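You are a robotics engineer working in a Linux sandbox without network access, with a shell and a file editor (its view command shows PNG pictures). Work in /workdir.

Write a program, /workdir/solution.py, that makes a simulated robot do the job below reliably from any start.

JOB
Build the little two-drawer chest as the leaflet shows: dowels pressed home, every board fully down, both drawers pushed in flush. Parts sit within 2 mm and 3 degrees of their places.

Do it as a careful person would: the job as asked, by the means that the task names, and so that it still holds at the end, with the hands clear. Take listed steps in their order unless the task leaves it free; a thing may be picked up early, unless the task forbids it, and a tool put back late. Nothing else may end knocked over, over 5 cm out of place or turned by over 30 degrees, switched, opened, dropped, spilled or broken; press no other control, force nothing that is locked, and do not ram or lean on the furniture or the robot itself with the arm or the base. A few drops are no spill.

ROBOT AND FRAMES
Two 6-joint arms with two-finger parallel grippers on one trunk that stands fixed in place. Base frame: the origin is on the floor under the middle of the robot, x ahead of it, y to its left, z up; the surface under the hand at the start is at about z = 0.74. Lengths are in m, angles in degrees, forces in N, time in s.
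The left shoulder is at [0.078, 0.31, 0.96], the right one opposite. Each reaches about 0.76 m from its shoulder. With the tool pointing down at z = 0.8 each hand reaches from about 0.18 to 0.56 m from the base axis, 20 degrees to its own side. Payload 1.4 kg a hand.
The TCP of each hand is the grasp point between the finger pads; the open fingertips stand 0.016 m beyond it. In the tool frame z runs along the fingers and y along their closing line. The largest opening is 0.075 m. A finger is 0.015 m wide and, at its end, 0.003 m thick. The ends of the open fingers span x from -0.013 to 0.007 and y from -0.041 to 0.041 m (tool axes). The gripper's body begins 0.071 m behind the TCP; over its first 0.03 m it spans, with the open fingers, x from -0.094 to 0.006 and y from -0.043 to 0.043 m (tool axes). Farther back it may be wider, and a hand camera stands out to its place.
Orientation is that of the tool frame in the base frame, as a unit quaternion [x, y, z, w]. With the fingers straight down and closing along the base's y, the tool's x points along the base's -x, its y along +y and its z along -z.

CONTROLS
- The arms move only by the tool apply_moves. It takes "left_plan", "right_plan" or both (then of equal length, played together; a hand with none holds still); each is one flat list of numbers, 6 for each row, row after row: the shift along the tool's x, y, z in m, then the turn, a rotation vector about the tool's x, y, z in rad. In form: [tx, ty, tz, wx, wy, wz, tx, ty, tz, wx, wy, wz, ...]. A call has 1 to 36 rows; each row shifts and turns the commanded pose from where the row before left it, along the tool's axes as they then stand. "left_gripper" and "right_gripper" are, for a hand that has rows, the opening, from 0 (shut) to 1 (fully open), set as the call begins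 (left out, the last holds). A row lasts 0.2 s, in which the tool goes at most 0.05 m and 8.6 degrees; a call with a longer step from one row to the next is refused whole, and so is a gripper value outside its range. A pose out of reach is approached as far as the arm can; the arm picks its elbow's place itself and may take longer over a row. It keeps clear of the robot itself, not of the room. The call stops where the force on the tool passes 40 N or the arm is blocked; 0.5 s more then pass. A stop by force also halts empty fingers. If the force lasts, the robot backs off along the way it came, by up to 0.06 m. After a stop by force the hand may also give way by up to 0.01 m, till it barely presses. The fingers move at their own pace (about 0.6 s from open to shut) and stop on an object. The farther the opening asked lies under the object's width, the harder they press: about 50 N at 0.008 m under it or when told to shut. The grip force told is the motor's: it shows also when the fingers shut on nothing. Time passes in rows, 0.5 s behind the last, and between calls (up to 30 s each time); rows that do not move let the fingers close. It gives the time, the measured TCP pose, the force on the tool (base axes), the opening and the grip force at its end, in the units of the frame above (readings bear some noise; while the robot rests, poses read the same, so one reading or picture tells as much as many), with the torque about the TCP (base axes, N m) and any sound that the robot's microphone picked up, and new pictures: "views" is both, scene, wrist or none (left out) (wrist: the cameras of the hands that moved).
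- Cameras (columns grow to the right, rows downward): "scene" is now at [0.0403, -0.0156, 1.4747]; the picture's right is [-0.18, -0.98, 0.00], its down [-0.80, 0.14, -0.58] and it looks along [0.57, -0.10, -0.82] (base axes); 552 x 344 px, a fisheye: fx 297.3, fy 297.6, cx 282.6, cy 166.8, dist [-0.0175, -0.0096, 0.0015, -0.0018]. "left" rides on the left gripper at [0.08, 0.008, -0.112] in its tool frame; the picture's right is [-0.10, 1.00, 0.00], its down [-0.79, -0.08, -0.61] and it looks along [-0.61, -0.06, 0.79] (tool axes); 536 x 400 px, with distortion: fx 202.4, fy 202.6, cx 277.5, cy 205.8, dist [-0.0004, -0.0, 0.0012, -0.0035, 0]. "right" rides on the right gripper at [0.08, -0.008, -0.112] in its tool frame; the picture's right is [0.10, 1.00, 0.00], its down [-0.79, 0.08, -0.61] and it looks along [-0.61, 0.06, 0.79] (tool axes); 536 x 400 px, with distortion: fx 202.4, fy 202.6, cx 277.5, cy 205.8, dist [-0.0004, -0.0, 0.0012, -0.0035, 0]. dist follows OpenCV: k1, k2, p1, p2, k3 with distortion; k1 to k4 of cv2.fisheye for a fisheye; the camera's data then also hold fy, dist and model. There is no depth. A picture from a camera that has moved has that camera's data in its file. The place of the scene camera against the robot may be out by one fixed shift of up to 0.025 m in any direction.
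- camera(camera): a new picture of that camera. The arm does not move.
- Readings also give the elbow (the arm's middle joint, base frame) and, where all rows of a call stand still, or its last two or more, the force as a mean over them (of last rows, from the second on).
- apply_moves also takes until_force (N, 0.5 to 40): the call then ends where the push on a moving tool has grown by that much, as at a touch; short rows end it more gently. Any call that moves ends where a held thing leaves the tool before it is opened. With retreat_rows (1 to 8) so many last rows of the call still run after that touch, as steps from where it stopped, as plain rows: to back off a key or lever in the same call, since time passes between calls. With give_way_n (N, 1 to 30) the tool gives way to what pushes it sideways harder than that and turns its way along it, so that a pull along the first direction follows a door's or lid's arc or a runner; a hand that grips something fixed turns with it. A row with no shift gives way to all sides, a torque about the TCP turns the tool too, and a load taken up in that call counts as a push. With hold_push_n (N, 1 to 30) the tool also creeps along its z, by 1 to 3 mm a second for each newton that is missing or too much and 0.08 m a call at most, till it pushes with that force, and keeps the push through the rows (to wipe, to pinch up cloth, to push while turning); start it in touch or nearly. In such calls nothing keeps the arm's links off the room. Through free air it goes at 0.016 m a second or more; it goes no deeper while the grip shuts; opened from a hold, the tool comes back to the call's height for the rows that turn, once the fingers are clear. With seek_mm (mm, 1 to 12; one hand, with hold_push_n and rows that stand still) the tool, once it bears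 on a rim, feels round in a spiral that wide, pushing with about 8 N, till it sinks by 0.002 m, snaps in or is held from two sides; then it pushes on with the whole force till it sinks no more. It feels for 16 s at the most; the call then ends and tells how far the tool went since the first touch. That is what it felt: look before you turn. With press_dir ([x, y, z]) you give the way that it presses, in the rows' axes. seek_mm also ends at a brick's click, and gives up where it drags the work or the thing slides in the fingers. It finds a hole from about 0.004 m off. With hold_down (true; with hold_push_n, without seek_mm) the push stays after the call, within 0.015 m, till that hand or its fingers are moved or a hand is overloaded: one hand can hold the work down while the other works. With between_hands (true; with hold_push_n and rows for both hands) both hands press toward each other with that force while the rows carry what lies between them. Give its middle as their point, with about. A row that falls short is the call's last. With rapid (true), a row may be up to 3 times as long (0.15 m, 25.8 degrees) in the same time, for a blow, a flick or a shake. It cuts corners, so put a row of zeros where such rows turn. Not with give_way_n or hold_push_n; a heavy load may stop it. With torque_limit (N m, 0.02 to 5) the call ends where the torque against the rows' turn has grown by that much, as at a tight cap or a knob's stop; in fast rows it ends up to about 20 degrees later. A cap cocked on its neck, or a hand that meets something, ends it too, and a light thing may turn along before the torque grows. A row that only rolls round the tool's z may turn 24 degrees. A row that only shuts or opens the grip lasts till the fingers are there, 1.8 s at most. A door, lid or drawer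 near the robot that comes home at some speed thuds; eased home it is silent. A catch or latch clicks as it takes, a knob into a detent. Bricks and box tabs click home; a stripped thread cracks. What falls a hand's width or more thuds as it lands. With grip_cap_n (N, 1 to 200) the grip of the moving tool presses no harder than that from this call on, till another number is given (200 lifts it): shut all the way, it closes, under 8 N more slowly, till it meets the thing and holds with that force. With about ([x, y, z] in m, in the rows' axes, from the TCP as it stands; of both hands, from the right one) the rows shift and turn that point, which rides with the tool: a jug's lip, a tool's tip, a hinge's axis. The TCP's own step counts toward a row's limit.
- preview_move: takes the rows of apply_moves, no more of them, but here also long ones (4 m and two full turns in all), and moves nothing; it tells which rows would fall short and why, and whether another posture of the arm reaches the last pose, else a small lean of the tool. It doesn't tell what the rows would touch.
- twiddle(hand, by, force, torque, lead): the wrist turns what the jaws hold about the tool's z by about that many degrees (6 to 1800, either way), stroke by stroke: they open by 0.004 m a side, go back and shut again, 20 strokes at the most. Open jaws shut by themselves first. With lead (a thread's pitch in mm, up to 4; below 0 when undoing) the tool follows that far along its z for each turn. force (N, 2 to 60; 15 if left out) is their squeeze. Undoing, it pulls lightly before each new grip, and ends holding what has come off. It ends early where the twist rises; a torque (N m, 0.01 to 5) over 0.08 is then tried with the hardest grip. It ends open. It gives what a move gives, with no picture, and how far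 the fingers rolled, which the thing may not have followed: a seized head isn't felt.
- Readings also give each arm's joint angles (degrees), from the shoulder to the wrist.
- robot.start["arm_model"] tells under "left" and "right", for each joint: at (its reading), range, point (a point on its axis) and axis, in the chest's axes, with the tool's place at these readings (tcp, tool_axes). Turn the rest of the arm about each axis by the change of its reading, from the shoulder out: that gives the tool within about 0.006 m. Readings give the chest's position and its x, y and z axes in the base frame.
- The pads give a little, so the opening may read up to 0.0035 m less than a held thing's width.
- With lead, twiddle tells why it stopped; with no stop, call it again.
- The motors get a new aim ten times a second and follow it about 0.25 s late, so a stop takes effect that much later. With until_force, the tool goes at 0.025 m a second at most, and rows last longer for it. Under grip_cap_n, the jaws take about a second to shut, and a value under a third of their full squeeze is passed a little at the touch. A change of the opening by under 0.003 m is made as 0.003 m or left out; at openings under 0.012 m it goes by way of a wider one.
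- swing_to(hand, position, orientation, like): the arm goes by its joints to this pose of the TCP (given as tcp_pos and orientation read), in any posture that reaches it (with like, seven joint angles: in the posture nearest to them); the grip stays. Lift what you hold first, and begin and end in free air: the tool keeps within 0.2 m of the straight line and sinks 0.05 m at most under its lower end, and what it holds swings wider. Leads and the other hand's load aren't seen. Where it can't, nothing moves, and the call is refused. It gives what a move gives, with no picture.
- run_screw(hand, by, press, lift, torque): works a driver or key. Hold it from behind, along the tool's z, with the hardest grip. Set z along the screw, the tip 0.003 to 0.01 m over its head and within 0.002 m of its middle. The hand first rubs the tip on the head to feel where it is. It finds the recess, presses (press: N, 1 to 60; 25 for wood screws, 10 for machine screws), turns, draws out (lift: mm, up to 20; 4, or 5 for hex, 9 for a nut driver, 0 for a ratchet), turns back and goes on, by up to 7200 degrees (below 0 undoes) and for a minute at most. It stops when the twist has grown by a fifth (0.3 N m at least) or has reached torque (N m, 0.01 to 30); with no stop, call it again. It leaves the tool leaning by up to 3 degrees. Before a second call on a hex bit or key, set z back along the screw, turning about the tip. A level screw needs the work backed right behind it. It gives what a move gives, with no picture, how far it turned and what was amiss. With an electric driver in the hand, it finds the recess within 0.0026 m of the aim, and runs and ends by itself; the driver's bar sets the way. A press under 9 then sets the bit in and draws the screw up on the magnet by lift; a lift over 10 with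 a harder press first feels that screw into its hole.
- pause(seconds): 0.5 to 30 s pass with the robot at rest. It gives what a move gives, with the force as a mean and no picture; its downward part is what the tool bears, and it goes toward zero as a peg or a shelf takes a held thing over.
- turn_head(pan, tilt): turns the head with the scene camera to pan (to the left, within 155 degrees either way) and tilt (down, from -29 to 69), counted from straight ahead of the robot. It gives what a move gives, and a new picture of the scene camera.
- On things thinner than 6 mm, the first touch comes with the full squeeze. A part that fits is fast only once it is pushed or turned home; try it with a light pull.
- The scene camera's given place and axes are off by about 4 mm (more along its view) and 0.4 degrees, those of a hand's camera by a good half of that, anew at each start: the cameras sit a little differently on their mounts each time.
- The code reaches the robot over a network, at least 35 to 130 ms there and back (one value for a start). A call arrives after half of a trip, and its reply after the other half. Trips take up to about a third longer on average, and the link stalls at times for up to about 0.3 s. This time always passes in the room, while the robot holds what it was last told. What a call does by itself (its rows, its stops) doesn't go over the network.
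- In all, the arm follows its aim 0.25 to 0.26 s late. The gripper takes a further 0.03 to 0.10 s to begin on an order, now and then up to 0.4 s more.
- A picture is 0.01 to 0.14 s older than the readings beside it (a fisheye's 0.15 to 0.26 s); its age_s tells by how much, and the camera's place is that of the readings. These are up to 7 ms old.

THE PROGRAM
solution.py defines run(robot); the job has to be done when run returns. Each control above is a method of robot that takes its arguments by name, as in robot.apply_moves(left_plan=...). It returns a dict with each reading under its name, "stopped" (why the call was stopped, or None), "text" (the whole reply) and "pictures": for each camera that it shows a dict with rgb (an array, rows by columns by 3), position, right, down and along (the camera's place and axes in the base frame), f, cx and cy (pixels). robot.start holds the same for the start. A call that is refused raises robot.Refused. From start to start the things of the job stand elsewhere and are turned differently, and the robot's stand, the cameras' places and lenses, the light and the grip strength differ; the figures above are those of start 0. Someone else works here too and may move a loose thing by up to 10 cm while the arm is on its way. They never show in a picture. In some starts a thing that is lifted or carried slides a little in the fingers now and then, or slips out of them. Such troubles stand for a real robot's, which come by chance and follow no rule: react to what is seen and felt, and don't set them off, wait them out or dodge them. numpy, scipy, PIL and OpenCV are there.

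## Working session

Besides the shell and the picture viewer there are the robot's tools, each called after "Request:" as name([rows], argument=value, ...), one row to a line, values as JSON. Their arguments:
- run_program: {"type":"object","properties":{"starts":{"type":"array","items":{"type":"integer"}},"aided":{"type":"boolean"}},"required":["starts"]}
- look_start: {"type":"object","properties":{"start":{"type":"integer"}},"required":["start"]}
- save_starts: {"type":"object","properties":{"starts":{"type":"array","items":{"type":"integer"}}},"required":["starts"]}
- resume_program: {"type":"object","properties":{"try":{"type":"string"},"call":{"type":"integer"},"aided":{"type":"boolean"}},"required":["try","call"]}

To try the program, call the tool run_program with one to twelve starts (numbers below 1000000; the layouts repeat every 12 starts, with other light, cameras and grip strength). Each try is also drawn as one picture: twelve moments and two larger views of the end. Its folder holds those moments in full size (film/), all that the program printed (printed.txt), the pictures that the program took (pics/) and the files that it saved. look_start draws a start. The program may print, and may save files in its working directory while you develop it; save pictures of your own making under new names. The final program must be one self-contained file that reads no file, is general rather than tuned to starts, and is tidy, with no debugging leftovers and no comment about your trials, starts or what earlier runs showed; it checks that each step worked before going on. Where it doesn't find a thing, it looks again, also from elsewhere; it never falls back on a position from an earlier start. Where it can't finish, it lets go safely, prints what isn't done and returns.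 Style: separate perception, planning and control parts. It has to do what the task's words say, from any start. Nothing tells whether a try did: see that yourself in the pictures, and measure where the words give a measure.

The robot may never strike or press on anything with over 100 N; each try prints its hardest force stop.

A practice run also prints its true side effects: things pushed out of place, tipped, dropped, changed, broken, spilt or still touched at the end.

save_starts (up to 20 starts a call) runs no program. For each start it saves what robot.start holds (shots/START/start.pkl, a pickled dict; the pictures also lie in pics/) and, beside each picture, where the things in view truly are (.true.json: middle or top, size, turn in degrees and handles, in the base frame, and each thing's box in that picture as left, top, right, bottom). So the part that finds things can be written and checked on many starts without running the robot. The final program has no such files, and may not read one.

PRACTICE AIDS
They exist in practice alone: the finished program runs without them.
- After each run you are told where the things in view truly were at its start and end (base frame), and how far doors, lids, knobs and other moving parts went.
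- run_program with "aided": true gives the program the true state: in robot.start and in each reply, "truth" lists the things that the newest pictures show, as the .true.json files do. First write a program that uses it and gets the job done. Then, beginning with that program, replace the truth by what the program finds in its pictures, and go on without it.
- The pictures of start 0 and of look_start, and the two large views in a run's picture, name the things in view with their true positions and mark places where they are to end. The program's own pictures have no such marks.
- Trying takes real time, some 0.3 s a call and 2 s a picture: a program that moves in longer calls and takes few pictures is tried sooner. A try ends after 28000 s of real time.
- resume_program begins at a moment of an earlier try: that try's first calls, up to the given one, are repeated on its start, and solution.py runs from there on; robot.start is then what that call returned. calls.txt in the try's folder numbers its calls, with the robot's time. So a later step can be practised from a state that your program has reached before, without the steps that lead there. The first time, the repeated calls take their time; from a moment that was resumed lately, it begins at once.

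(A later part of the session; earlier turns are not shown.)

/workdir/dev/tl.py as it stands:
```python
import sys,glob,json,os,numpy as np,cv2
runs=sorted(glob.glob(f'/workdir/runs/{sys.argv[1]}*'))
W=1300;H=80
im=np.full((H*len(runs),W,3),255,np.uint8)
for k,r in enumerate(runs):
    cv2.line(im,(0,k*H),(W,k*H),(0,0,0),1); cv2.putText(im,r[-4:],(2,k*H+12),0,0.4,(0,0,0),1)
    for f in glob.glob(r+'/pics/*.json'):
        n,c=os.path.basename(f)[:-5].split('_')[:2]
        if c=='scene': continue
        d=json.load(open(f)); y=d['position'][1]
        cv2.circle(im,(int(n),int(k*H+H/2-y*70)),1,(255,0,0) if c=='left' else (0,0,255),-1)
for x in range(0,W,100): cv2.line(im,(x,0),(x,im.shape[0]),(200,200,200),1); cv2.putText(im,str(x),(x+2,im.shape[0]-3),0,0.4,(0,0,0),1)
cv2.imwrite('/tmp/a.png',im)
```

Request:
run_program(starts=[1068,1069,1070,1071])

```text
start 1068: the program ran to its end; ended at 2152 s after 1128 calls; force stops 0; side effects: none; picture: runs/062_start1068/film.png
truly, at the start (base frame, m): chest plinth middle [0.62, 0.015, 0.757], turned -90.0 degrees; chest side middle [0.535, 0.294, 0.791], turned -90.0 degrees; chest partition middle [0.528, 0.2, 0.791], turned -90.0 degrees; chest side middle [0.535, 0.247, 0.791], turned -90.0 degrees; hardboard back middle [0.535, 0.337, 0.786], turned 0.0 degrees; chest top middle [0.435, 0.015, 0.794], turned -90.0 degrees; trinket drawer middle [0.451, -0.265, 0.785], turned -90.0 degrees; trinket drawer middle [0.623, -0.265, 0.785], turned -90.0 degrees; fluted dowel middle [0.46, -0.189, 0.753], turned 73.0 degrees; fluted dowel middle [0.534, -0.136, 0.753], turned 57.0 degrees; blue work board middle [0.535, 0.015, 0.757], turned -90.0 degrees; folded teal t-shirt middle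 [0.56, -0.483, 0.771], turned -89.0 degrees; folded teal t-shirt middle [0.569, -0.478, 0.75], turned -91.0 degrees
truly, at the end (base frame, m): chest plinth middle [0.612, 0.015, 0.757], turned -90.0 degrees; chest side middle [0.613, 0.142, 0.808], turned -91.0 degrees; chest partition middle [0.606, 0.014, 0.808], turned -91.0 degrees; chest side middle [0.611, -0.113, 0.808], turned -90.0 degrees; chest top middle [0.612, 0.014, 0.861], turned -90.0 degrees; trinket drawer middle [0.594, -0.049, 0.802], turned -90.0 degrees; trinket drawer middle [0.595, 0.079, 0.802], turned -91.0 degrees; folded teal t-shirt middle [0.56, -0.483, 0.771], turned -89.0 degrees; purple t-shirt middle [0.579, 0.558, 0.773], its own corners (two of the hem, then the upper outer ends) [[0.601, 0.501, 0.741], [0.554, 0.551, 0.741], [0.589, 0.663, 0.744], [0.615, 0.586, 0.741]], the middle of its top edge [0.609, 0.57, 0.802], 18% lying open; folded teal t-shirt middle [0.569, -0.478, 0.75], turned -91.0 degrees

start 1069: the program ran to its end; ended at 1869 s after 958 calls; force stops 0; side effects: none; picture: runs/062_start1069/film.png
truly, at the start (base frame, m): chest plinth middle [0.585, 0.1, 0.757], turned -90.0 degrees; chest side middle [0.5, 0.379, 0.791], turned -90.0 degrees; chest partition middle [0.494, 0.285, 0.791], turned -90.0 degrees; chest side middle [0.5, 0.332, 0.791], turned -90.0 degrees; hardboard back middle [0.5, 0.422, 0.786], turned 0.0 degrees; chest top middle [0.4, 0.1, 0.794], turned -90.0 degrees; trinket drawer middle [0.415, -0.18, 0.785], turned -90.0 degrees; trinket drawer middle [0.56, -0.184, 0.785], turned 174.0 degrees; fluted dowel middle [0.445, -0.107, 0.753], turned 38.0 degrees; fluted dowel middle [0.377, -0.053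, 0.753], turned 71.0 degrees; fluted dowel middle [0.698, 0.02, 0.744], turned 135.0 degrees; fluted dowel middle [0.385, -0.107, 0.753], turned -83.0 degrees; blue work board middle [0.5, 0.1, 0.757], turned -90.0 degrees; folded teal t-shirt middle [0.51, -0.433, 0.771], turned -89.0 degrees; folded teal t-shirt middle [0.518, -0.428, 0.75], turned -91.0 degrees
truly, at the end (base frame, m): chest plinth middle [0.582, 0.1, 0.757], turned -90.0 degrees; chest side middle [0.582, 0.228, 0.808], turned -90.0 degrees; chest partition middle [0.576, 0.1, 0.808], turned -90.0 degrees; chest side middle [0.583, -0.028, 0.808], turned -90.0 degrees; chest top middle [0.582, 0.1, 0.861], turned -90.0 degrees; trinket drawer middle [0.564, 0.164, 0.802], turned -90.0 degrees; trinket drawer middle [0.565, 0.036, 0.802], turned -89.0 degrees; folded teal t-shirt middle [0.51, -0.433, 0.771], turned -89.0 degrees; purple t-shirt middle [0.529, 0.607, 0.773], its own corners (two of the hem, then the upper outer ends) [[0.551, 0.551, 0.741], [0.504, 0.601, 0.741], [0.54, 0.713, 0.744], [0.565, 0.635, 0.741]], the middle of its top edge [0.559, 0.62, 0.802], 18% lying open; folded teal t-shirt middle [0.518, -0.428, 0.75], turned -91.0 degrees

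start 1070: the program ran to its end; ended at 2357 s after 1125 calls; force stops 0; side effects: none; picture: runs/062_start1070/film.png
truly, at the start (base frame, m): chest plinth middle [0.585, 0.2, 0.757], turned -90.0 degrees; chest side middle [0.5, 0.479, 0.791], turned -90.0 degrees; chest partition middle [0.493, 0.385, 0.791], turned -90.0 degrees; chest side middle [0.5, 0.432, 0.791], turned -90.0 degrees; hardboard back middle [0.5, 0.522, 0.786], turned 0.0 degrees; chest top middle [0.4, 0.2, 0.794], turned -90.0 degrees; trinket drawer middle [0.394, -0.1, 0.785], turned -7.0 degrees; trinket drawer middle [0.587, -0.08, 0.785], turned -90.0 degrees; fluted dowel middle [0.48, 0.022, 0.767], turned -76.0 degrees; fluted dowel middle [0.437, -0.002, 0.753], turned 68.0 degrees; fluted dowel middle [0.58, 0.053, 0.753], turned 52.0 degrees; blue work board middle [0.5, 0.2, 0.757], turned -90.0 degrees; folded teal t-shirt middle [0.51, -0.333, 0.771], turned -89.0 degrees; folded teal t-shirt middle [0.518, -0.328, 0.75], turned -91.0 degrees
truly, at the end (base frame, m): chest plinth middle [0.585, 0.199, 0.757], turned -90.0 degrees; chest side middle [0.584, 0.327, 0.808], turned -90.0 degrees; chest partition middle [0.578, 0.199, 0.808], turned -89.0 degrees; chest side middle [0.585, 0.071, 0.808], turned -89.0 degrees; chest top middle [0.584, 0.199, 0.861], turned -90.0 degrees; trinket drawer middle [0.568, 0.135, 0.802], turned -89.0 degrees; trinket drawer middle [0.567, 0.262, 0.802], turned -89.0 degrees; purple t-shirt middle [0.529, 0.707, 0.773], its own corners (two of the hem, then the upper outer ends) [[0.551, 0.651, 0.741], [0.504, 0.701, 0.741], [0.54, 0.813, 0.744], [0.565, 0.735, 0.741]], the middle of its top edge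 [0.559, 0.72, 0.802], 18% lying open; folded teal t-shirt middle [0.51, -0.333, 0.771], turned -89.0 degrees; folded teal t-shirt middle [0.518, -0.328, 0.75], turned -91.0 degrees; blue work board middle [0.498, 0.198, 0.757], turned -91.0 degrees
Trying again: the left fingers have missed their hold
Trying again: the right hand finds no free way

start 1071: the program ran to its end; ended at 1612 s after 839 calls; force stops 0; side effects: none; picture: runs/062_start1071/film.png
truly, at the start (base frame, m): chest plinth middle [0.6, 0.04, 0.757], turned -90.0 degrees; chest side middle [0.516, 0.32, 0.791], turned -90.0 degrees; chest partition middle [0.509, 0.226, 0.791], turned -90.0 degrees; chest side middle [0.516, 0.273, 0.791], turned -90.0 degrees; hardboard back middle [0.516, 0.363, 0.786], turned 0.0 degrees; chest top middle [0.415, 0.041, 0.794], turned -90.0 degrees; trinket drawer middle [0.447, -0.275, 0.785], turned -92.0 degrees; trinket drawer middle [0.601, -0.24, 0.785], turned -90.0 degrees; fluted dowel middle [0.508, -0.168, 0.753], turned -148.0 degrees; fluted dowel middle [0.691, -0.105, 0.753], turned 167.0 degrees; fluted dowel middle [0.648, -0.139, 0.753], turned 43.0 degrees; fluted dowel middle [0.457, -0.179, 0.753], turned -43.0 degrees; fluted dowel middle [0.396, -0.113, 0.753], turned 98.0 degrees; blue work board middle [0.515, 0.041, 0.757], turned -90.0 degrees
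truly, at the end (base frame, m): chest plinth middle [0.601, 0.038, 0.757], turned -91.0 degrees; chest side middle [0.602, 0.165, 0.808], turned -91.0 degrees; chest partition middle [0.594, 0.037, 0.808], turned -90.0 degrees; chest side middle [0.599, -0.09, 0.808], turned -90.0 degrees; chest top middle [0.6, 0.037, 0.861], turned -91.0 degrees; trinket drawer middle [0.581, -0.026, 0.802], turned -89.0 degrees; trinket drawer middle [0.584, 0.101, 0.802], turned -90.0 degrees; folded teal t-shirt middle [0.51, -0.483, 0.771], turned -89.0 degrees; purple t-shirt middle [0.529, 0.557, 0.773], its own corners (two of the hem, then the upper outer ends) [[0.551, 0.501, 0.741], [0.504, 0.551, 0.741], [0.54, 0.663, 0.744], [0.565, 0.585, 0.741]], the middle of its top edge [0.559, 0.57, 0.802], 18% lying open; folded teal t-shirt middle [0.518, -0.478, 0.75], turned -91.0 degrees
Trying again: the right fingers have missed their hold
```

```bash
cd /workdir; cat > /tmp/m2.py <<'EOF'
import numpy as np,sys
D={
1068:"612 15 613 142 606 14 611 -113 612 14 595 79 594 -49 -91 -90",
1069:"582 100 582 228 576 100 583 -28 582 100 564 164 565 36 -90 -89",
1070:"585 199 584 327 578 199 585 71 584 199 567 262 568 135 -89 -89",
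1071:"601 38 602 165 594 37 599 -90 600 37 584 101 581 -26 -90 -89",
}
P=np.array([[0,0],[0,127.5],[-6.65,0],[0,-127.5],[-0.4,0]])
for s,t in D.items():
    v=np.array(t.split(),float); Q=v[:14].reshape(7,2); a=np.arctan2(-(Q[1,0]-Q[3,0]),Q[1,1]-Q[3,1])
    R=np.array([[np.cos(a),-np.sin(a)],[np.sin(a),np.cos(a)]]); o=(Q[:5]-P@R.T).mean(0); L=(Q-o)@R
    e=L[5:]-[[-18.15,63.75],[-18.15,-63.75]]
    print(s,'boards max',np.abs(L[:5]-P).max().round(1),'drawers (deep+,side)',e.round(1).tolist(),'turn',(v[14:]+90-np.degrees(a)).round(1).tolist())
EOF
python3 /tmp/m2.py; python3 dev/tl.py 062 | head -80; wc -l src/*.py
```

```text
1068 boards max 0.6 drawers (deep+,side) [[0.4, 0.7], [0.4, 0.2]] turn [-0.6, 0.4]
1069 boards max 0.5 drawers (deep+,side) [[-0.0, 0.3], [0.5, -0.2]] turn [-0.2, 0.8]
1070 boards max 0.5 drawers (deep+,side) [[0.8, -0.7], [1.3, -0.2]] turn [0.8, 0.8]
1071 boards max 0.6 drawers (deep+,side) [[0.8, -0.3], [-0.7, 0.1]] turn [0.7, 1.7]
   118 src/a_geometry.py
   185 src/b_kit.py
   150 src/c_arm.py
   429 src/d_vision.py
    97 src/e_calibration.py
   290 src/f_search.py
   211 src/g_grips.py
   527 src/h_planner.py
   247 src/i_control.py
   246 src/j_survey.py
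   193 src/k_board.py
   333 src/l_dowels.py
   255 src/m_carcass.py
   159 src/n_drawers.py
   135 src/z_job.py
    20 src/zz_run.py
  3595 total
```

```bash
cd /workdir; cat dev/tl.py; cat dev/sheet.py; ls runs | tail -20; ls runs/062_start1068 | head; cat runs/062_start1068/printed.txt | head -20; ls runs/062_start1068/pics | wc -l
```

```text
import sys,glob,json,os,numpy as np,cv2
runs=sorted(glob.glob(f'/workdir/runs/{sys.argv[1]}*'))
W=1300;H=80
im=np.full((H*len(runs),W,3),255,np.uint8)
for k,r in enumerate(runs):
    cv2.line(im,(0,k*H),(W,k*H),(0,0,0),1); cv2.putText(im,r[-4:],(2,k*H+12),0,0.4,(0,0,0),1)
    for f in glob.glob(r+'/pics/*.json'):
        n,c=os.path.basename(f)[:-5].split('_')[:2]
        if c=='scene': continue
        d=json.load(open(f)); y=d['position'][1]
        cv2.circle(im,(int(n),int(k*H+H/2-y*70)),1,(255,0,0) if c=='left' else (0,0,255),-1)
for x in range(0,W,100): cv2.line(im,(x,0),(x,im.shape[0]),(200,200,200),1); cv2.putText(im,str(x),(x+2,im.shape[0]-3),0,0.4,(0,0,0),1)
cv2.imwrite('/tmp/a.png',im)
import sys,glob,json,os,numpy as np,cv2
pre,cols,sc=sys.argv[1],int(sys.argv[2]),float(sys.argv[3]); ims=[]
for a in sys.argv[4:]:
    a,*c=a.split(':'); s,n=a.split('/'); cam={'l':'left','r':'right','s':'scene','x':''}[n[-1]]; n=int(n[:-1])
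    fs=sorted((int(os.path.basename(f).split('_')[0]),f) for f in glob.glob(f'/workdir/runs/{pre}_start{s}/pics/*{cam}.png'))
    k,f=next(x for x in fs if x[0]>=n); im=cv2.imread(f)
    x,y,w,h=map(int,c[0].split(',')) if c else (0,0,536,300); im=im[y:y+h,x:x+w]
    im=cv2.resize(im,None,fx=sc,fy=sc,interpolation=cv2.INTER_AREA if sc<1 else cv2.INTER_CUBIC); cv2.putText(im,f'{s}/{k}{os.path.basename(f).split("_")[1][0]}',(5,im.shape[0]-6),0,0.5,(0,255,255),1); ims.append(im)
H=max(i.shape[0] for i in ims);W=max(i.shape[1] for i in ims)
ims=[cv2.copyMakeBorder(i,0,H-i.shape[0],0,W-i.shape[1],0) for i in ims]
while len(ims)%cols: ims.append(np.zeros_like(ims[0]))
cv2.imwrite('/tmp/a.png',np.vstack([np.hstack(ims[r:r+cols]) for r in range(0,len(ims),cols)]))
060_start1052
060_start1053
060_start1054
060_start1055
061_start1056
061_start1057
061_start1058
061_start1059
061_start1060
061_start1061
061_start1062
061_start1063
061_start1064
061_start1065
061_start1066
061_start1067
062_start1068
062_start1069
062_start1070
062_start1071
calls.txt
film
film.png
pics
printed.txt
solution.py
798
```

```bash
cd /workdir; cat src/n_drawers.py src/z_job.py src/zz_run.py
```

```text
# ======================================================================================
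# The job: the drawers
# ======================================================================================

CHEST_FRONT, BAY_Y, BAY_HALF = -0.0675, 0.06375, 0.0557
DRAWER_REAR = (0.1165, 0, 0.03)
DRAWER_EDGES = np.array([[0, side * BAY_HALF, 0.045] for side in (-1, 1)])
IN_BAY = spread(3, 0.8, 0.2, 0.1, 0.1, 0.7)


def flush(bay):
    return pose((CHEST_FRONT, bay, PLINTH_TOP * MM))


class Drawers:
    """Slides the drawers into the chest and pushes them flush."""

    def __init__(self, bench):
        self.bench, self.survey, self.rig, self.world, self.plan = bench, bench.survey, bench.rig, bench.world, bench.plan
        self.chest, self.empty, self.bay, self.pushes = self.world.chest, [-BAY_Y, BAY_Y], None, 0
        self.sunken = {}

    def way_in(self, bay):
        """A drawer's places, in the chest's frame, on its way over the rail in front and into a bay.

        It goes in askew, with one corner first, and steps aside until that meets the wall; then the other corner is clear.
        Each row has, in millimetres and degrees: the rear's depth and sidestep, the skew, the front's height and the dip.
        """
        rail, side = (RAILS[1] * MM - self.chest.pose[0, 3] - CHEST_FRONT + DRAWER_REAR[0]) / MM, np.sign(bay)
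        way = [(-11, -3, 5, 30.3, 2.5), (-0.5, -3, 5, 30.3, 2.5), (-0.5, 4.5, 5, 30.3, 2.5), (12, 2, 4.5, 30.3, 2.5),
               (30, 0, 0.5, 29.5, 2.5), (rail + 11, 0, 0, 28, 2.5), (rail + 19, 0, 0, 18.5, 0.5), (85, 0, 0, 17.5, 0)]
        return np.array([pose((CHEST_FRONT + depth * MM, bay + side * aside * MM, z * MM), rot_z(-side * skew * DEG))
                         @ pose((-DRAWER_REAR[0], 0, 0), rot_y(dip * DEG)) for depth, aside, skew, z, dip in way])

    def advance(self):
        """Does the next thing toward one more drawer in its bay."""
        drawers = [drawer for drawer in self.world.drawers if not drawer.home and drawer not in self.sunken]
        drawer = next((drawer for drawer in drawers if drawer.hand or drawer.base), None)
        if drawer is None:
            self.take_next(drawers)
        elif drawer.hand:
            self.slide_in(drawer)
        else:
            self.close(drawer)

    def take_next(self, drawers):
        if not drawers:
            self.survey.relocate()
            raise Trouble('a drawer is missing')
        goals = {bay: self.chest.pose @ self.way_in(bay)[[0, -1]] for bay in self.empty}

        def worth(pair):
            drawer, bay = pair
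            direct = self.plan.either(FRONT_GRIPS, [drawer.pose, *goals[bay]], [drawer]).score
            return max(direct, self.plan.either(DRAWER_GRIPS, [drawer.pose], [drawer]).score / 3 - 5)

        drawer, self.bay = max(itertools.product(drawers, self.empty), key=worth)
        self.bench.fetch(drawer, FRONT_GRIPS, goals[self.bay], DRAWER_GRIPS, drawer_places(0.03, np.arange(-90, 91, 30) * DEG))

    def depth(self, drawer):
        return (inverse(self.chest.pose) @ drawer.pose)[0, 3]

    def lead(self, drawer, place):
        """Moves a held drawer toward a place, and tells how far it stays behind."""
        self.rig.glide(drawer.hand, self.chest.pose @ place @ inverse(drawer.grip), 0.004, point=apply(drawer.grip, DRAWER_REAR))
        return place[0, 3] - self.depth(drawer)

    def back_out(self, drawer, way):
        """Takes a held drawer back along its way in, if it is on that way."""
        if np.linalg.norm((inverse(self.chest.pose) @ drawer.pose - flush(self.bay))[1:3, 3]) < 0.025:
            for place in [*way[::-1], shifted(way[0], (-0.015, 0, 0))]:
                if place[0, 3] < self.depth(drawer) - 0.002:
                    self.lead(drawer, place)
            self.chest.stir(1.5)

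    def slide_in(self, drawer):
        hand, chest, way = drawer.hand, self.chest, self.way_in(self.bay)
        self.back_out(drawer, way)
        self.bench.bring(drawer, chest.pose @ shifted(way[0], (-0.008, 0, 0.02)))
        self.survey.watch(drawer, chest.pose @ way[[0, -1]])
        self.bench.hover(drawer, chest, way[0], DRAWER_REAR, chest.pose[:3, 0], 0.001, 0.6 * DEG)
        self.rig.park(other(hand))
        for index, place in enumerate(way[1:]):
            if not any(self.lead(drawer, place) < lag for lag in (0.003, 0.005, 0.008)[:2 + (index > 2)]):
                raise Trouble('the drawer has caught on its way in')
        self.rig.relax(hand)
        self.rig.release(hand, self.rig.arms[hand].width + 0.008)
        drawer.base, drawer.pose = chest, chest.pose @ pose((self.depth(drawer), self.bay, PLINTH_TOP * MM))
        drawer.doubt(IN_BAY)
        self.rig.rise(hand, 0.045)
        self.rig.look(hand)

    def measure(self, drawer):
        """How far the two edges of a drawer stand out of its bay."""
        picture = self.survey.inspect(drawer)
        # The edges of a drawer that has gone in too far are easily taken for those of the bay.
        starts = [drawer.pose @ pose((deeper, 0, 0)) for deeper in (0, 0.0025, 0.0045)]
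        twin = likeliest(picture, drawer, self.world.besides(drawer), starts, spread(1, 0.8, 0.2, 0.1, 0.1, 0.4))
        if self.depth(twin) > CHEST_FRONT + 0.0023:
            drawer.pose = twin.pose
        return CHEST_FRONT - apply(inverse(self.chest.pose) @ drawer.pose, DRAWER_EDGES)[:, 0]

    def close(self, drawer):
        """Pushes on a drawer unless it is flush; one that has gone in too far is left for later, and drawn out again then."""
        self.bay = self.sunken.get(drawer, self.bay)
        proud = self.measure(drawer)
        improvable = self.pushes < 2 and (proud.mean() > 0.0009 or proud.max() > 0.0017)
        if improvable or proud.mean() > 0.0014:
            self.pushes += 1
            return self.push(drawer, proud)
        if proud.mean() > -0.0012:
            self.chest.join(drawer, flush(self.bay))
        elif drawer in self.sunken:
            return self.pull(drawer)
        else:
            self.sunken[drawer] = self.bay
        self.empty, self.pushes = [bay for bay in self.empty if bay != self.bay], 0
        return None

    def push(self, drawer, proud):
        """Pushes on the drawer's edge that stands out most, until the fingers meet the board beside it."""
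        chest, out = self.chest, proud.max()
        places = [chest.pose @ pose((-gap, 0, 0)) for gap in (0.008, out + 0.01)]
        choices = [self.plan.either(front_touches(point), places, [drawer]) for point in apply(flush(self.bay), DRAWER_EDGES)]
        choice = choices[np.argmax([choice.score for choice in choices] + 2000 * proud)]
        if not choice:
            raise Trouble('no hand can push the drawer')
        hand, ahead = choice.hand, chest.pose[:3, 0]
        self.rig.go(hand, chest.pose @ shifted(choice.tool, (-out - 0.015, 0, 0.01)), 0.0)
        self.bench.line_up(hand, lambda: chest.pose @ choice.tool, out + 0.008, way=-ahead, within=0.0012)
        tool = chest.pose @ choice.tool
        if out > 0.008:
            self.rig.glide(hand, shifted(tool, -0.005 * ahead), 0.004)
            self.rig.settle(hand, shifted(tool, -0.004 * ahead), within=0.0012, tries=2, way=ahead)
        self.rig.glide(hand, tool, 0.002, force=3 * ahead)
        self.rig.relax(hand)
        self.rig.glide(hand, shifted(tool, (-0.025, 0, 0.02)))
        drawer.pose = chest.pose @ flush(self.bay)
        drawer.doubt(IN_BAY)
        chest.stir(1)

    def pull(self, drawer):
        """Draws a drawer that has gone in too far out again by its knob."""
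        choice = self.plan.either(KNOB_GRIPS, [drawer.pose, shifted(drawer.pose, (-0.012, 0, 0))], [drawer])
        if not choice:
            raise Trouble('no hand can pull the drawer')
        hand, back = choice.hand, -0.012 * self.chest.pose[:3, 0]
        self.rig.go(hand, raised(drawer.pose @ choice.tool, 0.035), choice.opening)
        self.bench.line_up(hand, lambda: drawer.pose @ choice.tool, 0.02, within=0.0012)
        self.rig.glide(hand, drawer.pose @ choice.tool)
        self.bench.grip(hand, choice.width)
        self.rig.glide(hand, shifted(drawer.pose @ choice.tool, back), 0.003)
        self.rig.relax(hand)
        self.rig.release(hand, choice.opening)
        drawer.pose = shifted(drawer.pose, back)
        drawer.doubt(IN_BAY)
        self.rig.rise(hand, 0.035)


# ======================================================================================
# The job as a whole
# ======================================================================================

# Where the work board's middle is wanted, ahead of the robot; after the longest pull it still lies safely on the table.
DOWEL_DISTANCE, CARCASS_DISTANCE, LONGEST_PULL = 0.405, 0.35, 0.18


class Job:
    def __init__(self, robot):
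        self.world = World()
        self.rig = Rig(robot, self.world)
        self.survey = Survey(self.rig)
        self.bench = Bench(self.survey)
        self.dowelling, self.carcass, self.drawers = Dowelling(self.bench), Carcass(self.bench), Drawers(self.bench)
        self.origin = None

    def persist(self, step, done, setbacks=8, rounds=16):
        """Repeats a step until it is done, and sets things straight after each trouble."""
        in_a_row = 0
        for _ in range(rounds):
            if done():
                return
            try:
                if in_a_row == 2 and not any(map(self.world.load, HANDS)):
                    self.survey.check_board()
                if self.world.lost():
                    self.survey.relocate()
                for part in self.world.parts():
                    if part.hand and part.errand is not None:
                        self.bench.deliver(part)
                step()
                in_a_row = 0
            except MISHAPS as trouble:
                setbacks, in_a_row = setbacks - 1, in_a_row + 1
                if setbacks < 0:
                    raise
                print('Trying again:', str(trouble).split(';')[0])
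                self.recover()
        if not done():
            raise Trouble('the step makes no headway')

    def recover(self):
        """Frees the hands, the empty ones first, and finds out what has become of their loads."""
        if self.rig.onlooker:
            with contextlib.suppress(*MISHAPS):
                self.rig.park(self.rig.onlooker)
        for hand in sorted(HANDS, key=lambda hand: bool(self.world.load(hand))):
            arm, load = self.rig.arms[hand], self.world.load(hand)
            if load and arm.width < 0.001:
                self.write_off(load)
            with contextlib.suppress(*MISHAPS):
                self.rig.relax(hand)
                if not self.world.load(hand) and arm.gripping:
                    self.rig.set_fingers(hand, arm.width + 0.01)
                cramped = self.rig.plan.space(hand).clearance(self.rig.tool(hand), arm.width) < 0.01
                if cramped and hand in self.world.spare_hands():
                    self.rig.glide(hand, self.rig.plan.withdrawal(hand))

    def write_off(self, load):
        """Notes that a part has fallen from the fingers."""
        load.hand = load.errand = None
        if load in self.world.dowels:
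            self.world.dowels.remove(load)
        else:
            load.rest(self.rig.plan.landing_level(load))
            load.lost = True

    def next_stop(self, goal, least):
        """The pose nearest to a goal to which holds that score enough can slide the work board; None if that is hardly a move."""
        here = self.rig.cal.board()
        distance = np.linalg.norm((goal - here)[:2, 3])
        for length in np.arange(distance, 0.014, -0.006):
            place = blend(here, goal, length / distance)
            if all(self.rig.plan.handle(hand, inverse(here) @ place).score > least for hand in HANDS):
                return place
        return None

    def slide_board(self, goal, near):
        """Slides the work board toward a goal, with poor holds if the good ones do not bring it near, and tells if it is near."""
        for least in (-4, -12):
            self.persist(lambda: self.bench.slide_board(self.next_stop(goal, least)),
                         lambda: self.next_stop(goal, least) is None, 3, 6)
            if np.linalg.norm((goal - self.rig.cal.board())[:2, 3]) < near:
                return True
        return False

    def draw_board_near(self, distance, near=0.07):
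        """Pulls the work board toward the robot as far as that can be done; the work is tried wherever it ends."""
        self.origin = self.rig.cal.board() if self.origin is None else self.origin
        try:
            self.slide_board(shifted(self.origin, [-np.clip(self.origin[0, 3] - distance, 0, LONGEST_PULL), 0, 0]), near)
        except MISHAPS:
            self.recover()

    def set_dowels(self):
        self.draw_board_near(DOWEL_DISTANCE)
        self.persist(self.dowelling.advance, lambda: not self.dowelling.empty, 24, 100)

    def stand_uprights(self):
        self.draw_board_near(CARCASS_DISTANCE)
        for upright in self.world.uprights:
            self.persist(lambda: self.carcass.stand(upright), lambda: upright.home, 8, 24)

    def fit_back(self):
        self.draw_board_near(CARCASS_DISTANCE, 0.033)
        self.persist(self.carcass.fit_back, lambda: self.world.back.home)

    def put_top_on(self):
        self.persist(self.carcass.cap, lambda: self.world.top.home)

    def slide_drawers_in(self):
        self.persist(self.drawers.advance, lambda: not self.drawers.empty, 12, 36)
        for drawer in self.drawers.sunken:
            # The knobs are within reach only when the board is further off.
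            self.put_board_back()
            self.persist(lambda: self.drawers.close(drawer), lambda: drawer.home, 8, 20)

    def put_board_back(self):
        if self.origin is not None and not self.slide_board(self.origin, 0.025):
            raise Trouble('the hands find no hold on the work board')

    def leave_safely(self):
        """Gives up on the lost parts, and puts down whatever the hands still hold."""
        for part in self.world.lost():
            part.lost = part.edges = False
        for hand in HANDS:
            with contextlib.suppress(*MISHAPS):
                load = self.world.load(hand)
                if load in self.world.dowels:
                    self.dowelling.lay_out(load)
                elif load:
                    self.bench.set_down(load, load.taken_from)


def run(robot):
    job = Job(robot)
    steps = [('finding the parts', job.survey.begin), ('the dowels', job.set_dowels),
             ('the partition and the sides', job.stand_uprights), ('the back', job.fit_back),
             ('the top', job.put_top_on), ('the drawers', job.slide_drawers_in)]
    for index, (_, step) in enumerate(steps):
        try:
            step()
        except MISHAPS as trouble:
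            print(f'Stopped: {trouble}.  Not done:', ', '.join(name for name, _ in steps[index:]))
            job.leave_safely()
            break
    try:
        job.put_board_back()
    except MISHAPS as trouble:
        print(f'Stopped: {trouble}.  Not done: putting the work board back')
    with contextlib.suppress(*MISHAPS):
        job.rig.park(*HANDS)
```

View /tmp/a.png

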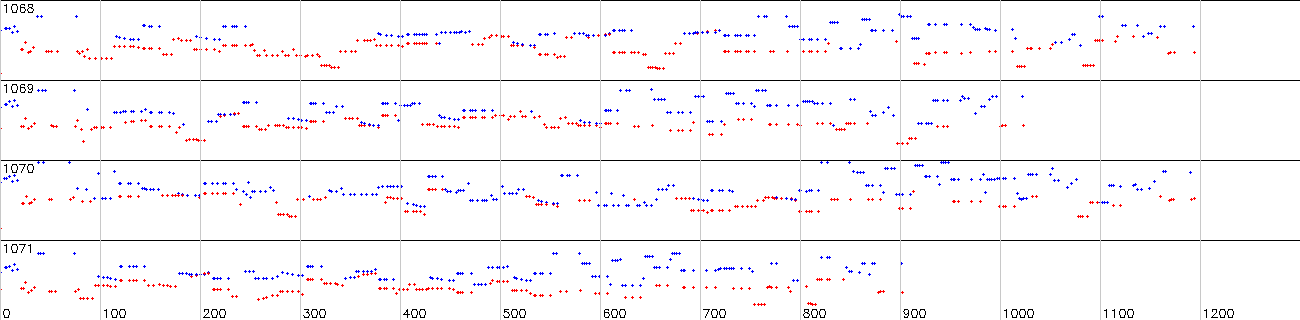

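```bash
cd /workdir; python3 dev/sheet.py 061 3 0.8 1062/700l 1063/712l 1064/640l 1065/678l 1066/708l 1067/778l 1056/690l 1057/820l 1058/1062l 1059/612l 1060/685l 1061/825l; cp /tmp/a.png /tmp/b.png; python3 dev/tl.py 062
```

```text
(no output)
```

View /tmp/b.png

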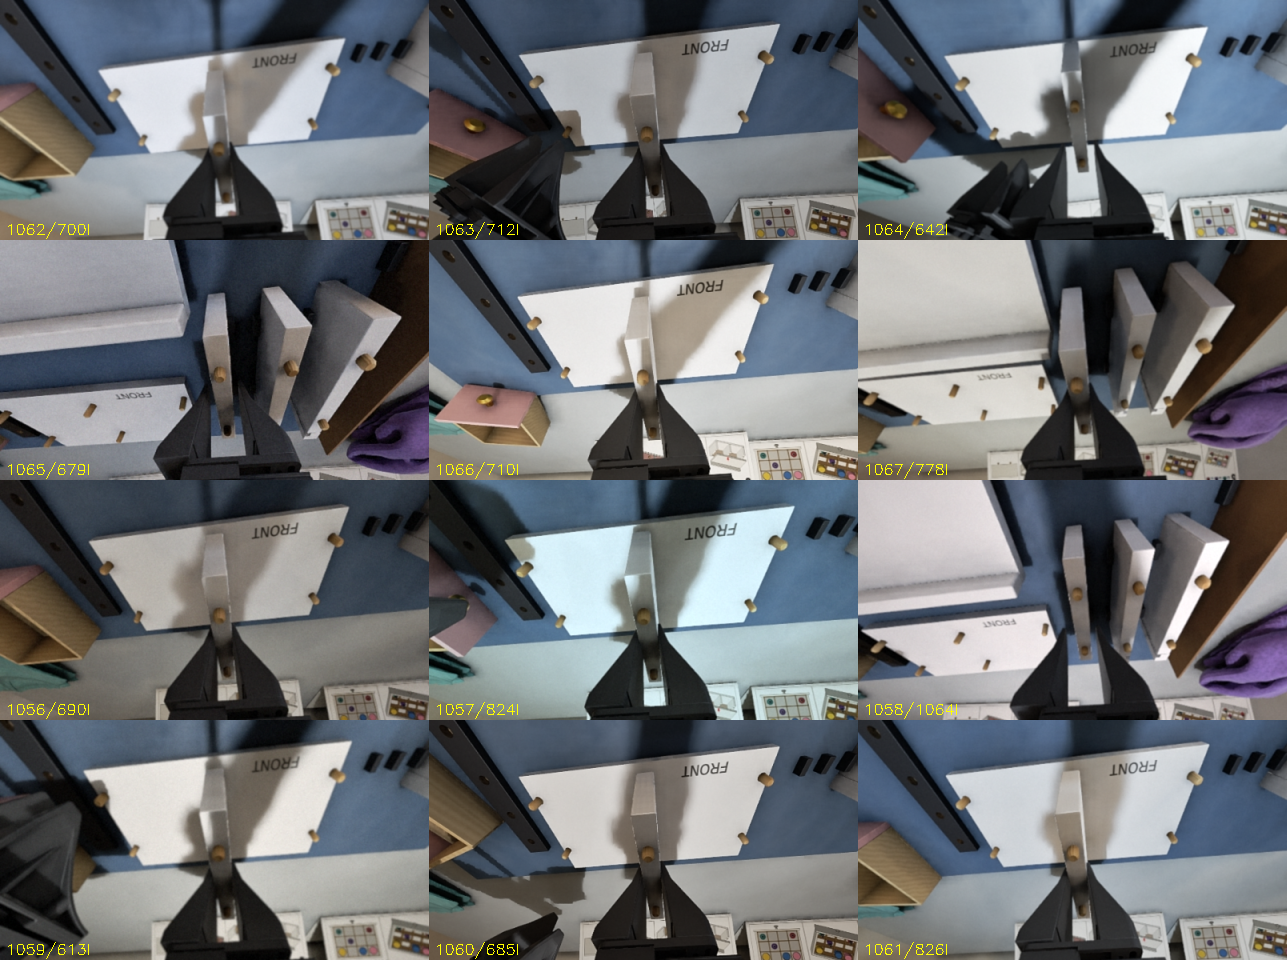

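```bash
cd /workdir; python3 dev/sheet.py 061 3 0.8 1062/680l 1063/692l 1064/615l 1065/674l 1066/690l 1067/772l; cp /tmp/a.png /tmp/b.png; python3 dev/sheet.py 062 3 0.8 1068/785l 1069/652l 1070/850l 1071/580l 1068/800l 1069/668l; python3 -c "
import cv2,numpy as np
cv2.imwrite('/tmp/b.png',np.vstack([cv2.imread('/tmp/b.png'),cv2.imread('/tmp/a.png')]))"
python3 dev/sheet.py 061 3 0.8 1062/905l 1063/835l 1064/798l 1065/840l 1066/880l 1067/965l; cp /tmp/a.png /tmp/c.png; python3 dev/sheet.py 062 3 0.8 1068/955l 1069/800l 1070/985l 1071/715l 1068/968l 1069/812l; python3 -c "
import cv2,numpy as np
cv2.imwrite('/tmp/c.png',np.vstack([cv2.imread('/tmp/c.png'),cv2.imread('/tmp/a.png')]))"
```

```text
(no output)
```

View /tmp/b.png

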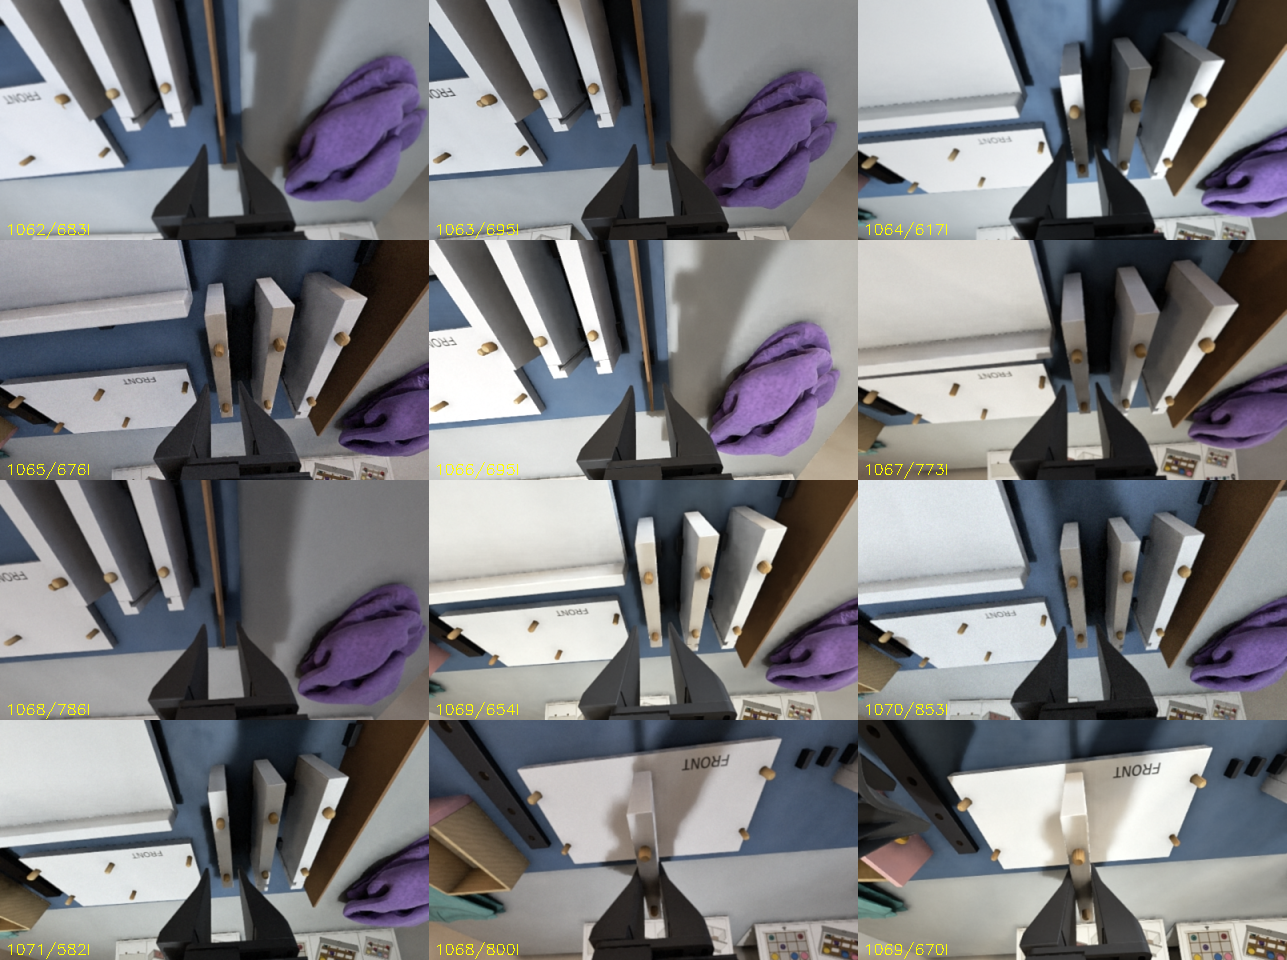

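View /tmp/c.png

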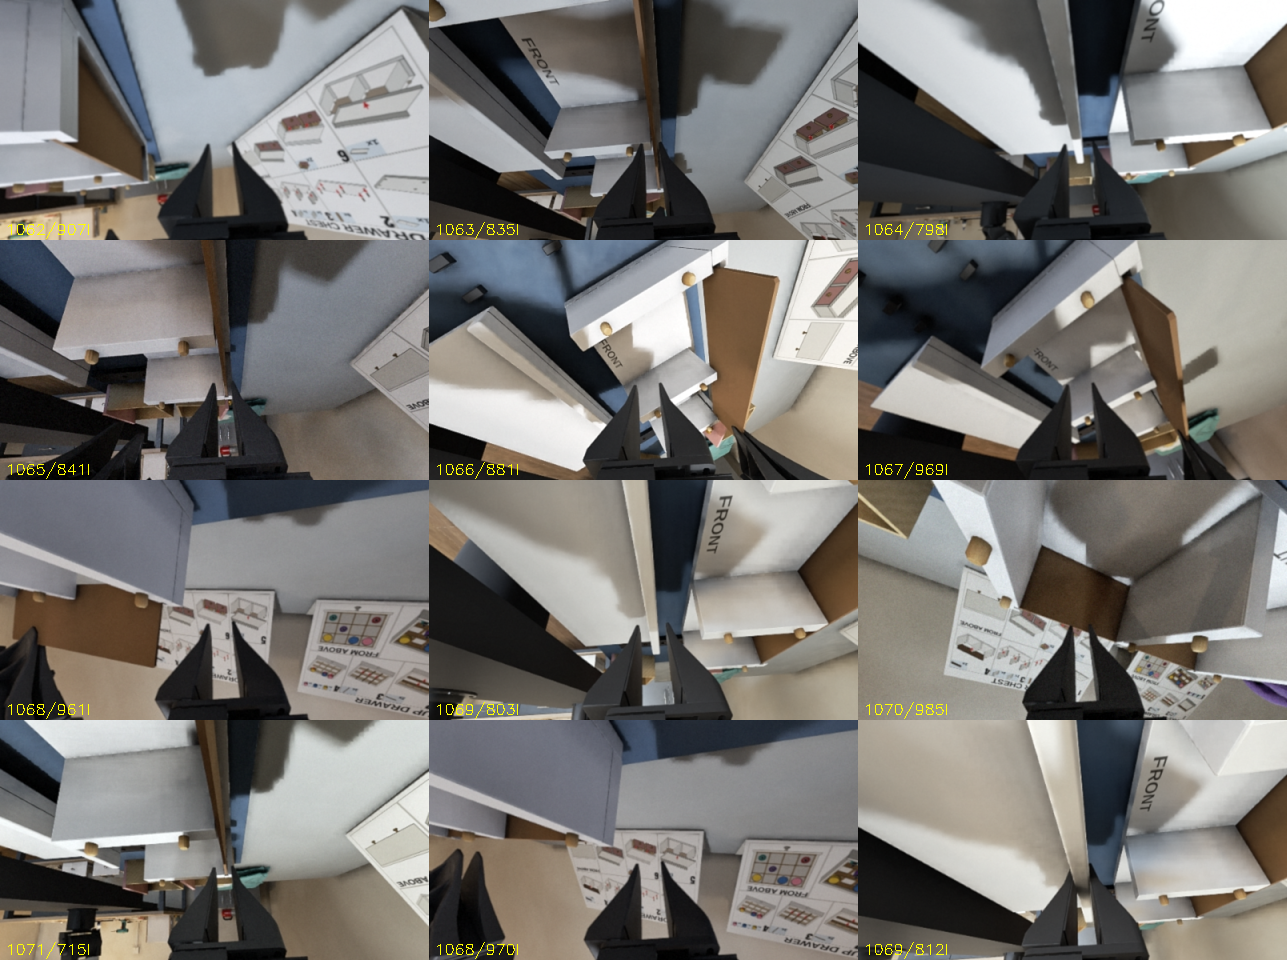

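```bash
cd /workdir; ls dev; head -c 1500 runs/061_start1058/calls.txt; echo; tail -n 5 runs/061_start1058/calls.txt | cut -c1-400; grep -n "def inspect" -A32 src/j_survey.py; grep -n "def likeliest" -A25 src/*.py; grep -n "def front_touches" -A22 src/g_grips.py; nproc
```

```text
bot1.py
cal1.py
cal2.py
cal3.py
cell0.py
cr.py
crop.py
dbg.py
drift.py
drop.py
dw.py
e1.py
e2.py
e3.py
e4.py
e5.py
e6.py
e7.py
ed.py
eject.py
ends.py
env.py
fitkin.py
fr.py
g1.py
g2.py
geo.py
hooks.py
innov.py
ins.sh
jt.py
jumps.py
kin.py
lay.py
lg.sh
lib0.py
mk.sh
mk_all.sh
mock.py
mont.py
mounts.py
picks.py
pm.py
presses.py
presses2.py
probe.py
replay.py
ser.py
sheet.py
stiff.py
t1.py
t10.py
t11.py
t12.py
t13.py
t14.py
t2.py
t20.py
t21.py
t22.py
t23.py
t24.py
t25.py
t26.py
t27.py
t28.py
t29.py
t3.py
t30.py
t31.py
t32.py
t33.py
t34.py
t35.py
t36.py
t37.py
t38.py
t39.py
t4.py
t40.py
t41.py
t42.py
t43.py
t44.py
t45.py
t5.py
t6.py
t7.py
t8.py
t9.py
tilts.py
tl.py
tr.py
view.py
x1.py
x2.py
x3.py
x4.py
x5.py
x6.py
x7.py
x8.py
x_cap.py
y1.py
y10.py
y11.py
y2.py
y3.py
y4.py
y5.py
y6.py
y7.py
y8.py
y9.py
1 2.8 s apply_moves
2 4.0 s turn_head
3 8.7 s apply_moves
4 9.4 s apply_moves
5 11.2 s apply_moves
6 14.5 s apply_moves
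7 15.3 s apply_moves
8 20.0 s apply_moves
9 20.8 s apply_moves
10 24.8 s apply_moves
11 25.6 s apply_moves
12 28.9 s apply_moves
13 29.7 s apply_moves
14 32.5 s apply_moves
15 37.6 s apply_moves
16 38.4 s apply_moves
17 40.0 s apply_moves
18 42.9 s apply_moves
19 43.6 s apply_moves
20 48.1 s apply_moves
21 48.9 s apply_moves
22 51.0 s apply_moves
23 51.8 s apply_moves
24 55.1 s apply_moves
25 55.9 s apply_moves
26 61.2 s apply_moves
27 63.6 s apply_moves
28 64.4 s apply_moves
29 66.5 s apply_moves
30 69.3 s apply_moves
31 70.1 s apply_moves
32 71.8 s apply_moves
33 72.8 s apply_moves
34 78.6 s apply_moves
35 79.4 s apply_moves
36 81.5 s apply_moves
37 83.8 s apply_moves
38 84.6 s apply_moves
39 85.9 s apply_moves
40 86.7 s apply_moves
41 88.4 s apply_moves
42 89.4 s apply_moves
43 91.9 s apply_moves
44 93.9 s apply_moves
45 96.1 s apply_moves
46 98.1 s apply_moves
47 100.1 s apply_moves
48 101.7 s apply_moves
49 102.7 s apply_moves
50 103.7 s apply_moves
51 106.5 s apply_moves
52 109.3 s apply_moves
53 110.1 s apply_moves
54 111.0 s apply_moves
55 116.3 s apply_moves
56 122.2 s apply_moves
57 123.0 s apply_moves
58 129.5 s apply_moves
59 130.3 s apply_moves
60 136.4 s apply_moves
61 142.3 s apply_moves
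62 143.1 s apply_moves
63 149.9 s apply_moves
64 154.8 s apply_moves
65 155.6 s apply_moves
66 160.9 s apply_moves
67 161.7 s apply_moves
68 167.0 s apply_mov
1336 2797.7 s apply_moves
1337 2798.5 s apply_moves
1338 2799.3 s apply_moves
1339 2801.8 s apply_moves
1340 2806.9 s apply_moves
173:    def inspect(self, part):
174-        """Measures how a part stands on the chest, and gives the picture."""
175-        for _ in range(3):
176-            views = {hand: self.plan.vantage(hand, part) for hand in HANDS}
177-            hand = min(HANDS, key=lambda hand: views[hand][1])
178-            if views[hand][0] is None:
179-                raise Trouble(f'no hand can look at the {part.name}')
180-            self.rig.go(hand, views[hand][0])
181-            part.stir(0.5)
182-            pictures, seen = self.rig.look(hand)
183-            if part in seen:
184-                return pictures[0]
185-        part.base, part.lost = None, True
186-        raise Trouble(f'the {part.name} does not show on the chest')
187-
188-    def under_top(self):
189-        """What a dowel can lie on if it has rolled under the loose top, and the area there."""
190-        top = self.world.top
191-        return self.plan.things([top]), np.repeat(top.pose[:2, 3], 2) + [-0.085, 0.085, -0.155, 0.155]
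192-
193-    def update_dowels(self, picture, area=DOWEL_AREA):
194-        """Strikes out the loose dowels that a picture does not show where it should, and enters the new ones."""
195-        if not picture.sound:
196-            return
197-        counts = picture.counts
198-        for dowel in self.world.loose_dowels():
199-            looked, found = counts.get(dowel, (0, 0))
200-            buried = Solids(self.world.besides(dowel)).distance(dowel.pose[None, :3, 3]).min() < 0.001
201-            if buried or looked >= 10 and found < 0.45 * looked:
202-                self.world.dowels.remove(dowel)
203-        picture.solids, picture.free = Solids(self.world.parts() + picture.blockers[1:]), None
204-        for place in spot_dowels(picture, self.plan.things(), area) + spot_dowels(picture, *self.under_top()):
205-            dowel = make_dowel(place)
src/d_vision.py:392:def likeliest(picture, part, others, starts, play):
src/d_vision.py-393-    """Fits copies of a part from several places, and gives the one that the edges bear out best."""
src/d_vision.py-394-    def support(twin):
src/d_vision.py-395-        trial = copy.copy(picture)
src/d_vision.py-396-        twin.doubt(play)
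src/d_vision.py-397-        looked, _ = fit([trial], [twin], [twin], list(map(copy.copy, others + picture.blockers)))[twin]
src/d_vision.py-398-        return trial.outline.trust.sum() / max(looked, 20)
src/d_vision.py-399-
src/d_vision.py-400-    return max(map(part.at, starts), key=support)
src/d_vision.py-401-
src/d_vision.py-402-
src/d_vision.py-403-def observe(pictures, parts, blockers):
src/d_vision.py-404-    """Refines the cameras and all parts but the first; does so anew if one of them has strayed."""
src/d_vision.py-405-    before = [(thing, thing.pose, thing.cov) for thing in pictures + parts + blockers]
src/d_vision.py-406-    seen = refine(pictures, parts, parts[1:], blockers)
src/d_vision.py-407-    places = {part: seek(pictures, part, [rest for rest in parts if rest is not part] + blockers) for part in parts[1:]}
src/d_vision.py-408-    strays = {part: place for part, place in places.items() if place is not None}
src/d_vision.py-409-    if strays:
src/d_vision.py-410-        for thing, place, cov in before:
src/d_vision.py-411-            thing.pose, thing.cov = strays.get(thing, place), cov
src/d_vision.py-412-        for part in strays:
src/d_vision.py-413-            part.stir(1)
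src/d_vision.py-414-        seen = refine(pictures, parts, parts[1:], blockers)
src/d_vision.py-415-    for part, (looked, found) in pictures[0].counts.items():
src/d_vision.py-416-        missing = looked >= 25 and found < 0.3 * looked and all(picture.sound for picture in pictures)
src/d_vision.py-417-        part.lost = bool(part.boxes) and part not in seen and (part.lost or missing)
188:def front_touches(point):
189-    """Ways to lay the broad end of the shut fingers across a point of the chest's front."""
190-    turns = [(tool_axes(0, tilt * DEG, roll * DEG), tilt) for tilt in (22, 28, 34, 40, 46) for roll in (-90, 90)]
191-    edges = [TIP_MIDDLE + [0, np.sign(R[0, 1]) * FINGER[0, 2] * MM, 0] for R, _ in turns]
192-    return Grips(0.0, [(pose(point - R @ edge, R), -abs(tilt - 30) / 20) for (R, tilt), edge in zip(turns, edges)])
193-
194-
195-UPRIGHT_GRIPS = wall_grips((-31, 0, 75), (19, 0, 75), 20, 15)
196-PASSING_GRIPS = wall_grips((-55, 0, 75), (45, 0, 75), 20, 15)
197-# The families of grips for a fallen upright, with the ranges of the opening and of their settings.
198-FALLEN_GRIPS = [(face_grip, [0.02, -1, 0.02, -1.4, -1, -0.7, -0.3, -0.01], [0.045, 1, 0.07, 1.4, 1, 0.7, 0.3, 0.01]),
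199-                (pin_grip, [0.014, -1, -3.5, -0.7, 0.006, 0.004], [0.024, 1, 3.5, 2.1, 0.01, 0.007])]
200-BACK_GRIPS = wall_grips((-100, 0, 73), (100, 0, 73), 18, 3, tilts=(-12, 0, 12, 20, 28, 34, 40))
201-TOP_GRIPS = wall_grips((61.5, -60, 40), (61.5, 60, 40), 20, 12)
202-FRONT_GRIPS = wall_grips((4, -25, 73), (4, 25, 73), 18, 8)
203-DRAWER_GRIPS = (FRONT_GRIPS + wall_grips((116.2, -25, 63), (116.2, 25, 63), 18, 5)
204-                + wall_grips((35, -52.6, 63), (85, -52.6, 63), 18, 5) + wall_grips((35, 52.6, 63), (85, 52.6, 63), 18, 5))
205-KNOB_GRIPS = Grips(0.028, [(pose((-0.016, 0, 0.039), tool_axes(0, tilt * DEG)) @ pose((0.004, 0, -0.009)), 0)
206-                           for tilt in (44, 52, 60)], 0.017)
207-# What each hand can take hold of to slide the work board: the dowel holder, and the pairs of clips.
208-HANDLES = {'right': [wall_grips((-105, HOLDER_Y, 11.3), (105, HOLDER_Y, 11.3), 8, 30, tilts=(0, 10, 20, 30), leans=(0, -7, 7))],
209-           'left': [wall_grips((side * x - 5, y, 16), (side * x + 5, y, 16), 7, 2 * half + 12,
210-                               tilts=(0, 6, 12, 16, 20, 24), spacing=5)
2
```

```bash
cd /workdir; python3 dev/sheet.py 061 3 0.8 1062/930l 1063/862l 1064/803l 1065/868l 1066/930l 1067/1015l; cp /tmp/a.png /tmp/c.png; python3 dev/sheet.py 062 3 0.8 1068/983l 1069/803l 1070/1005l 1071/738l 1068/995l 1070/1012l; python3 -c "
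import cv2,numpy as np
cv2.imwrite('/tmp/c.png',np.vstack([cv2.imread('/tmp/c.png'),cv2.imread('/tmp/a.png')]))"
```

```text
(no output)
```

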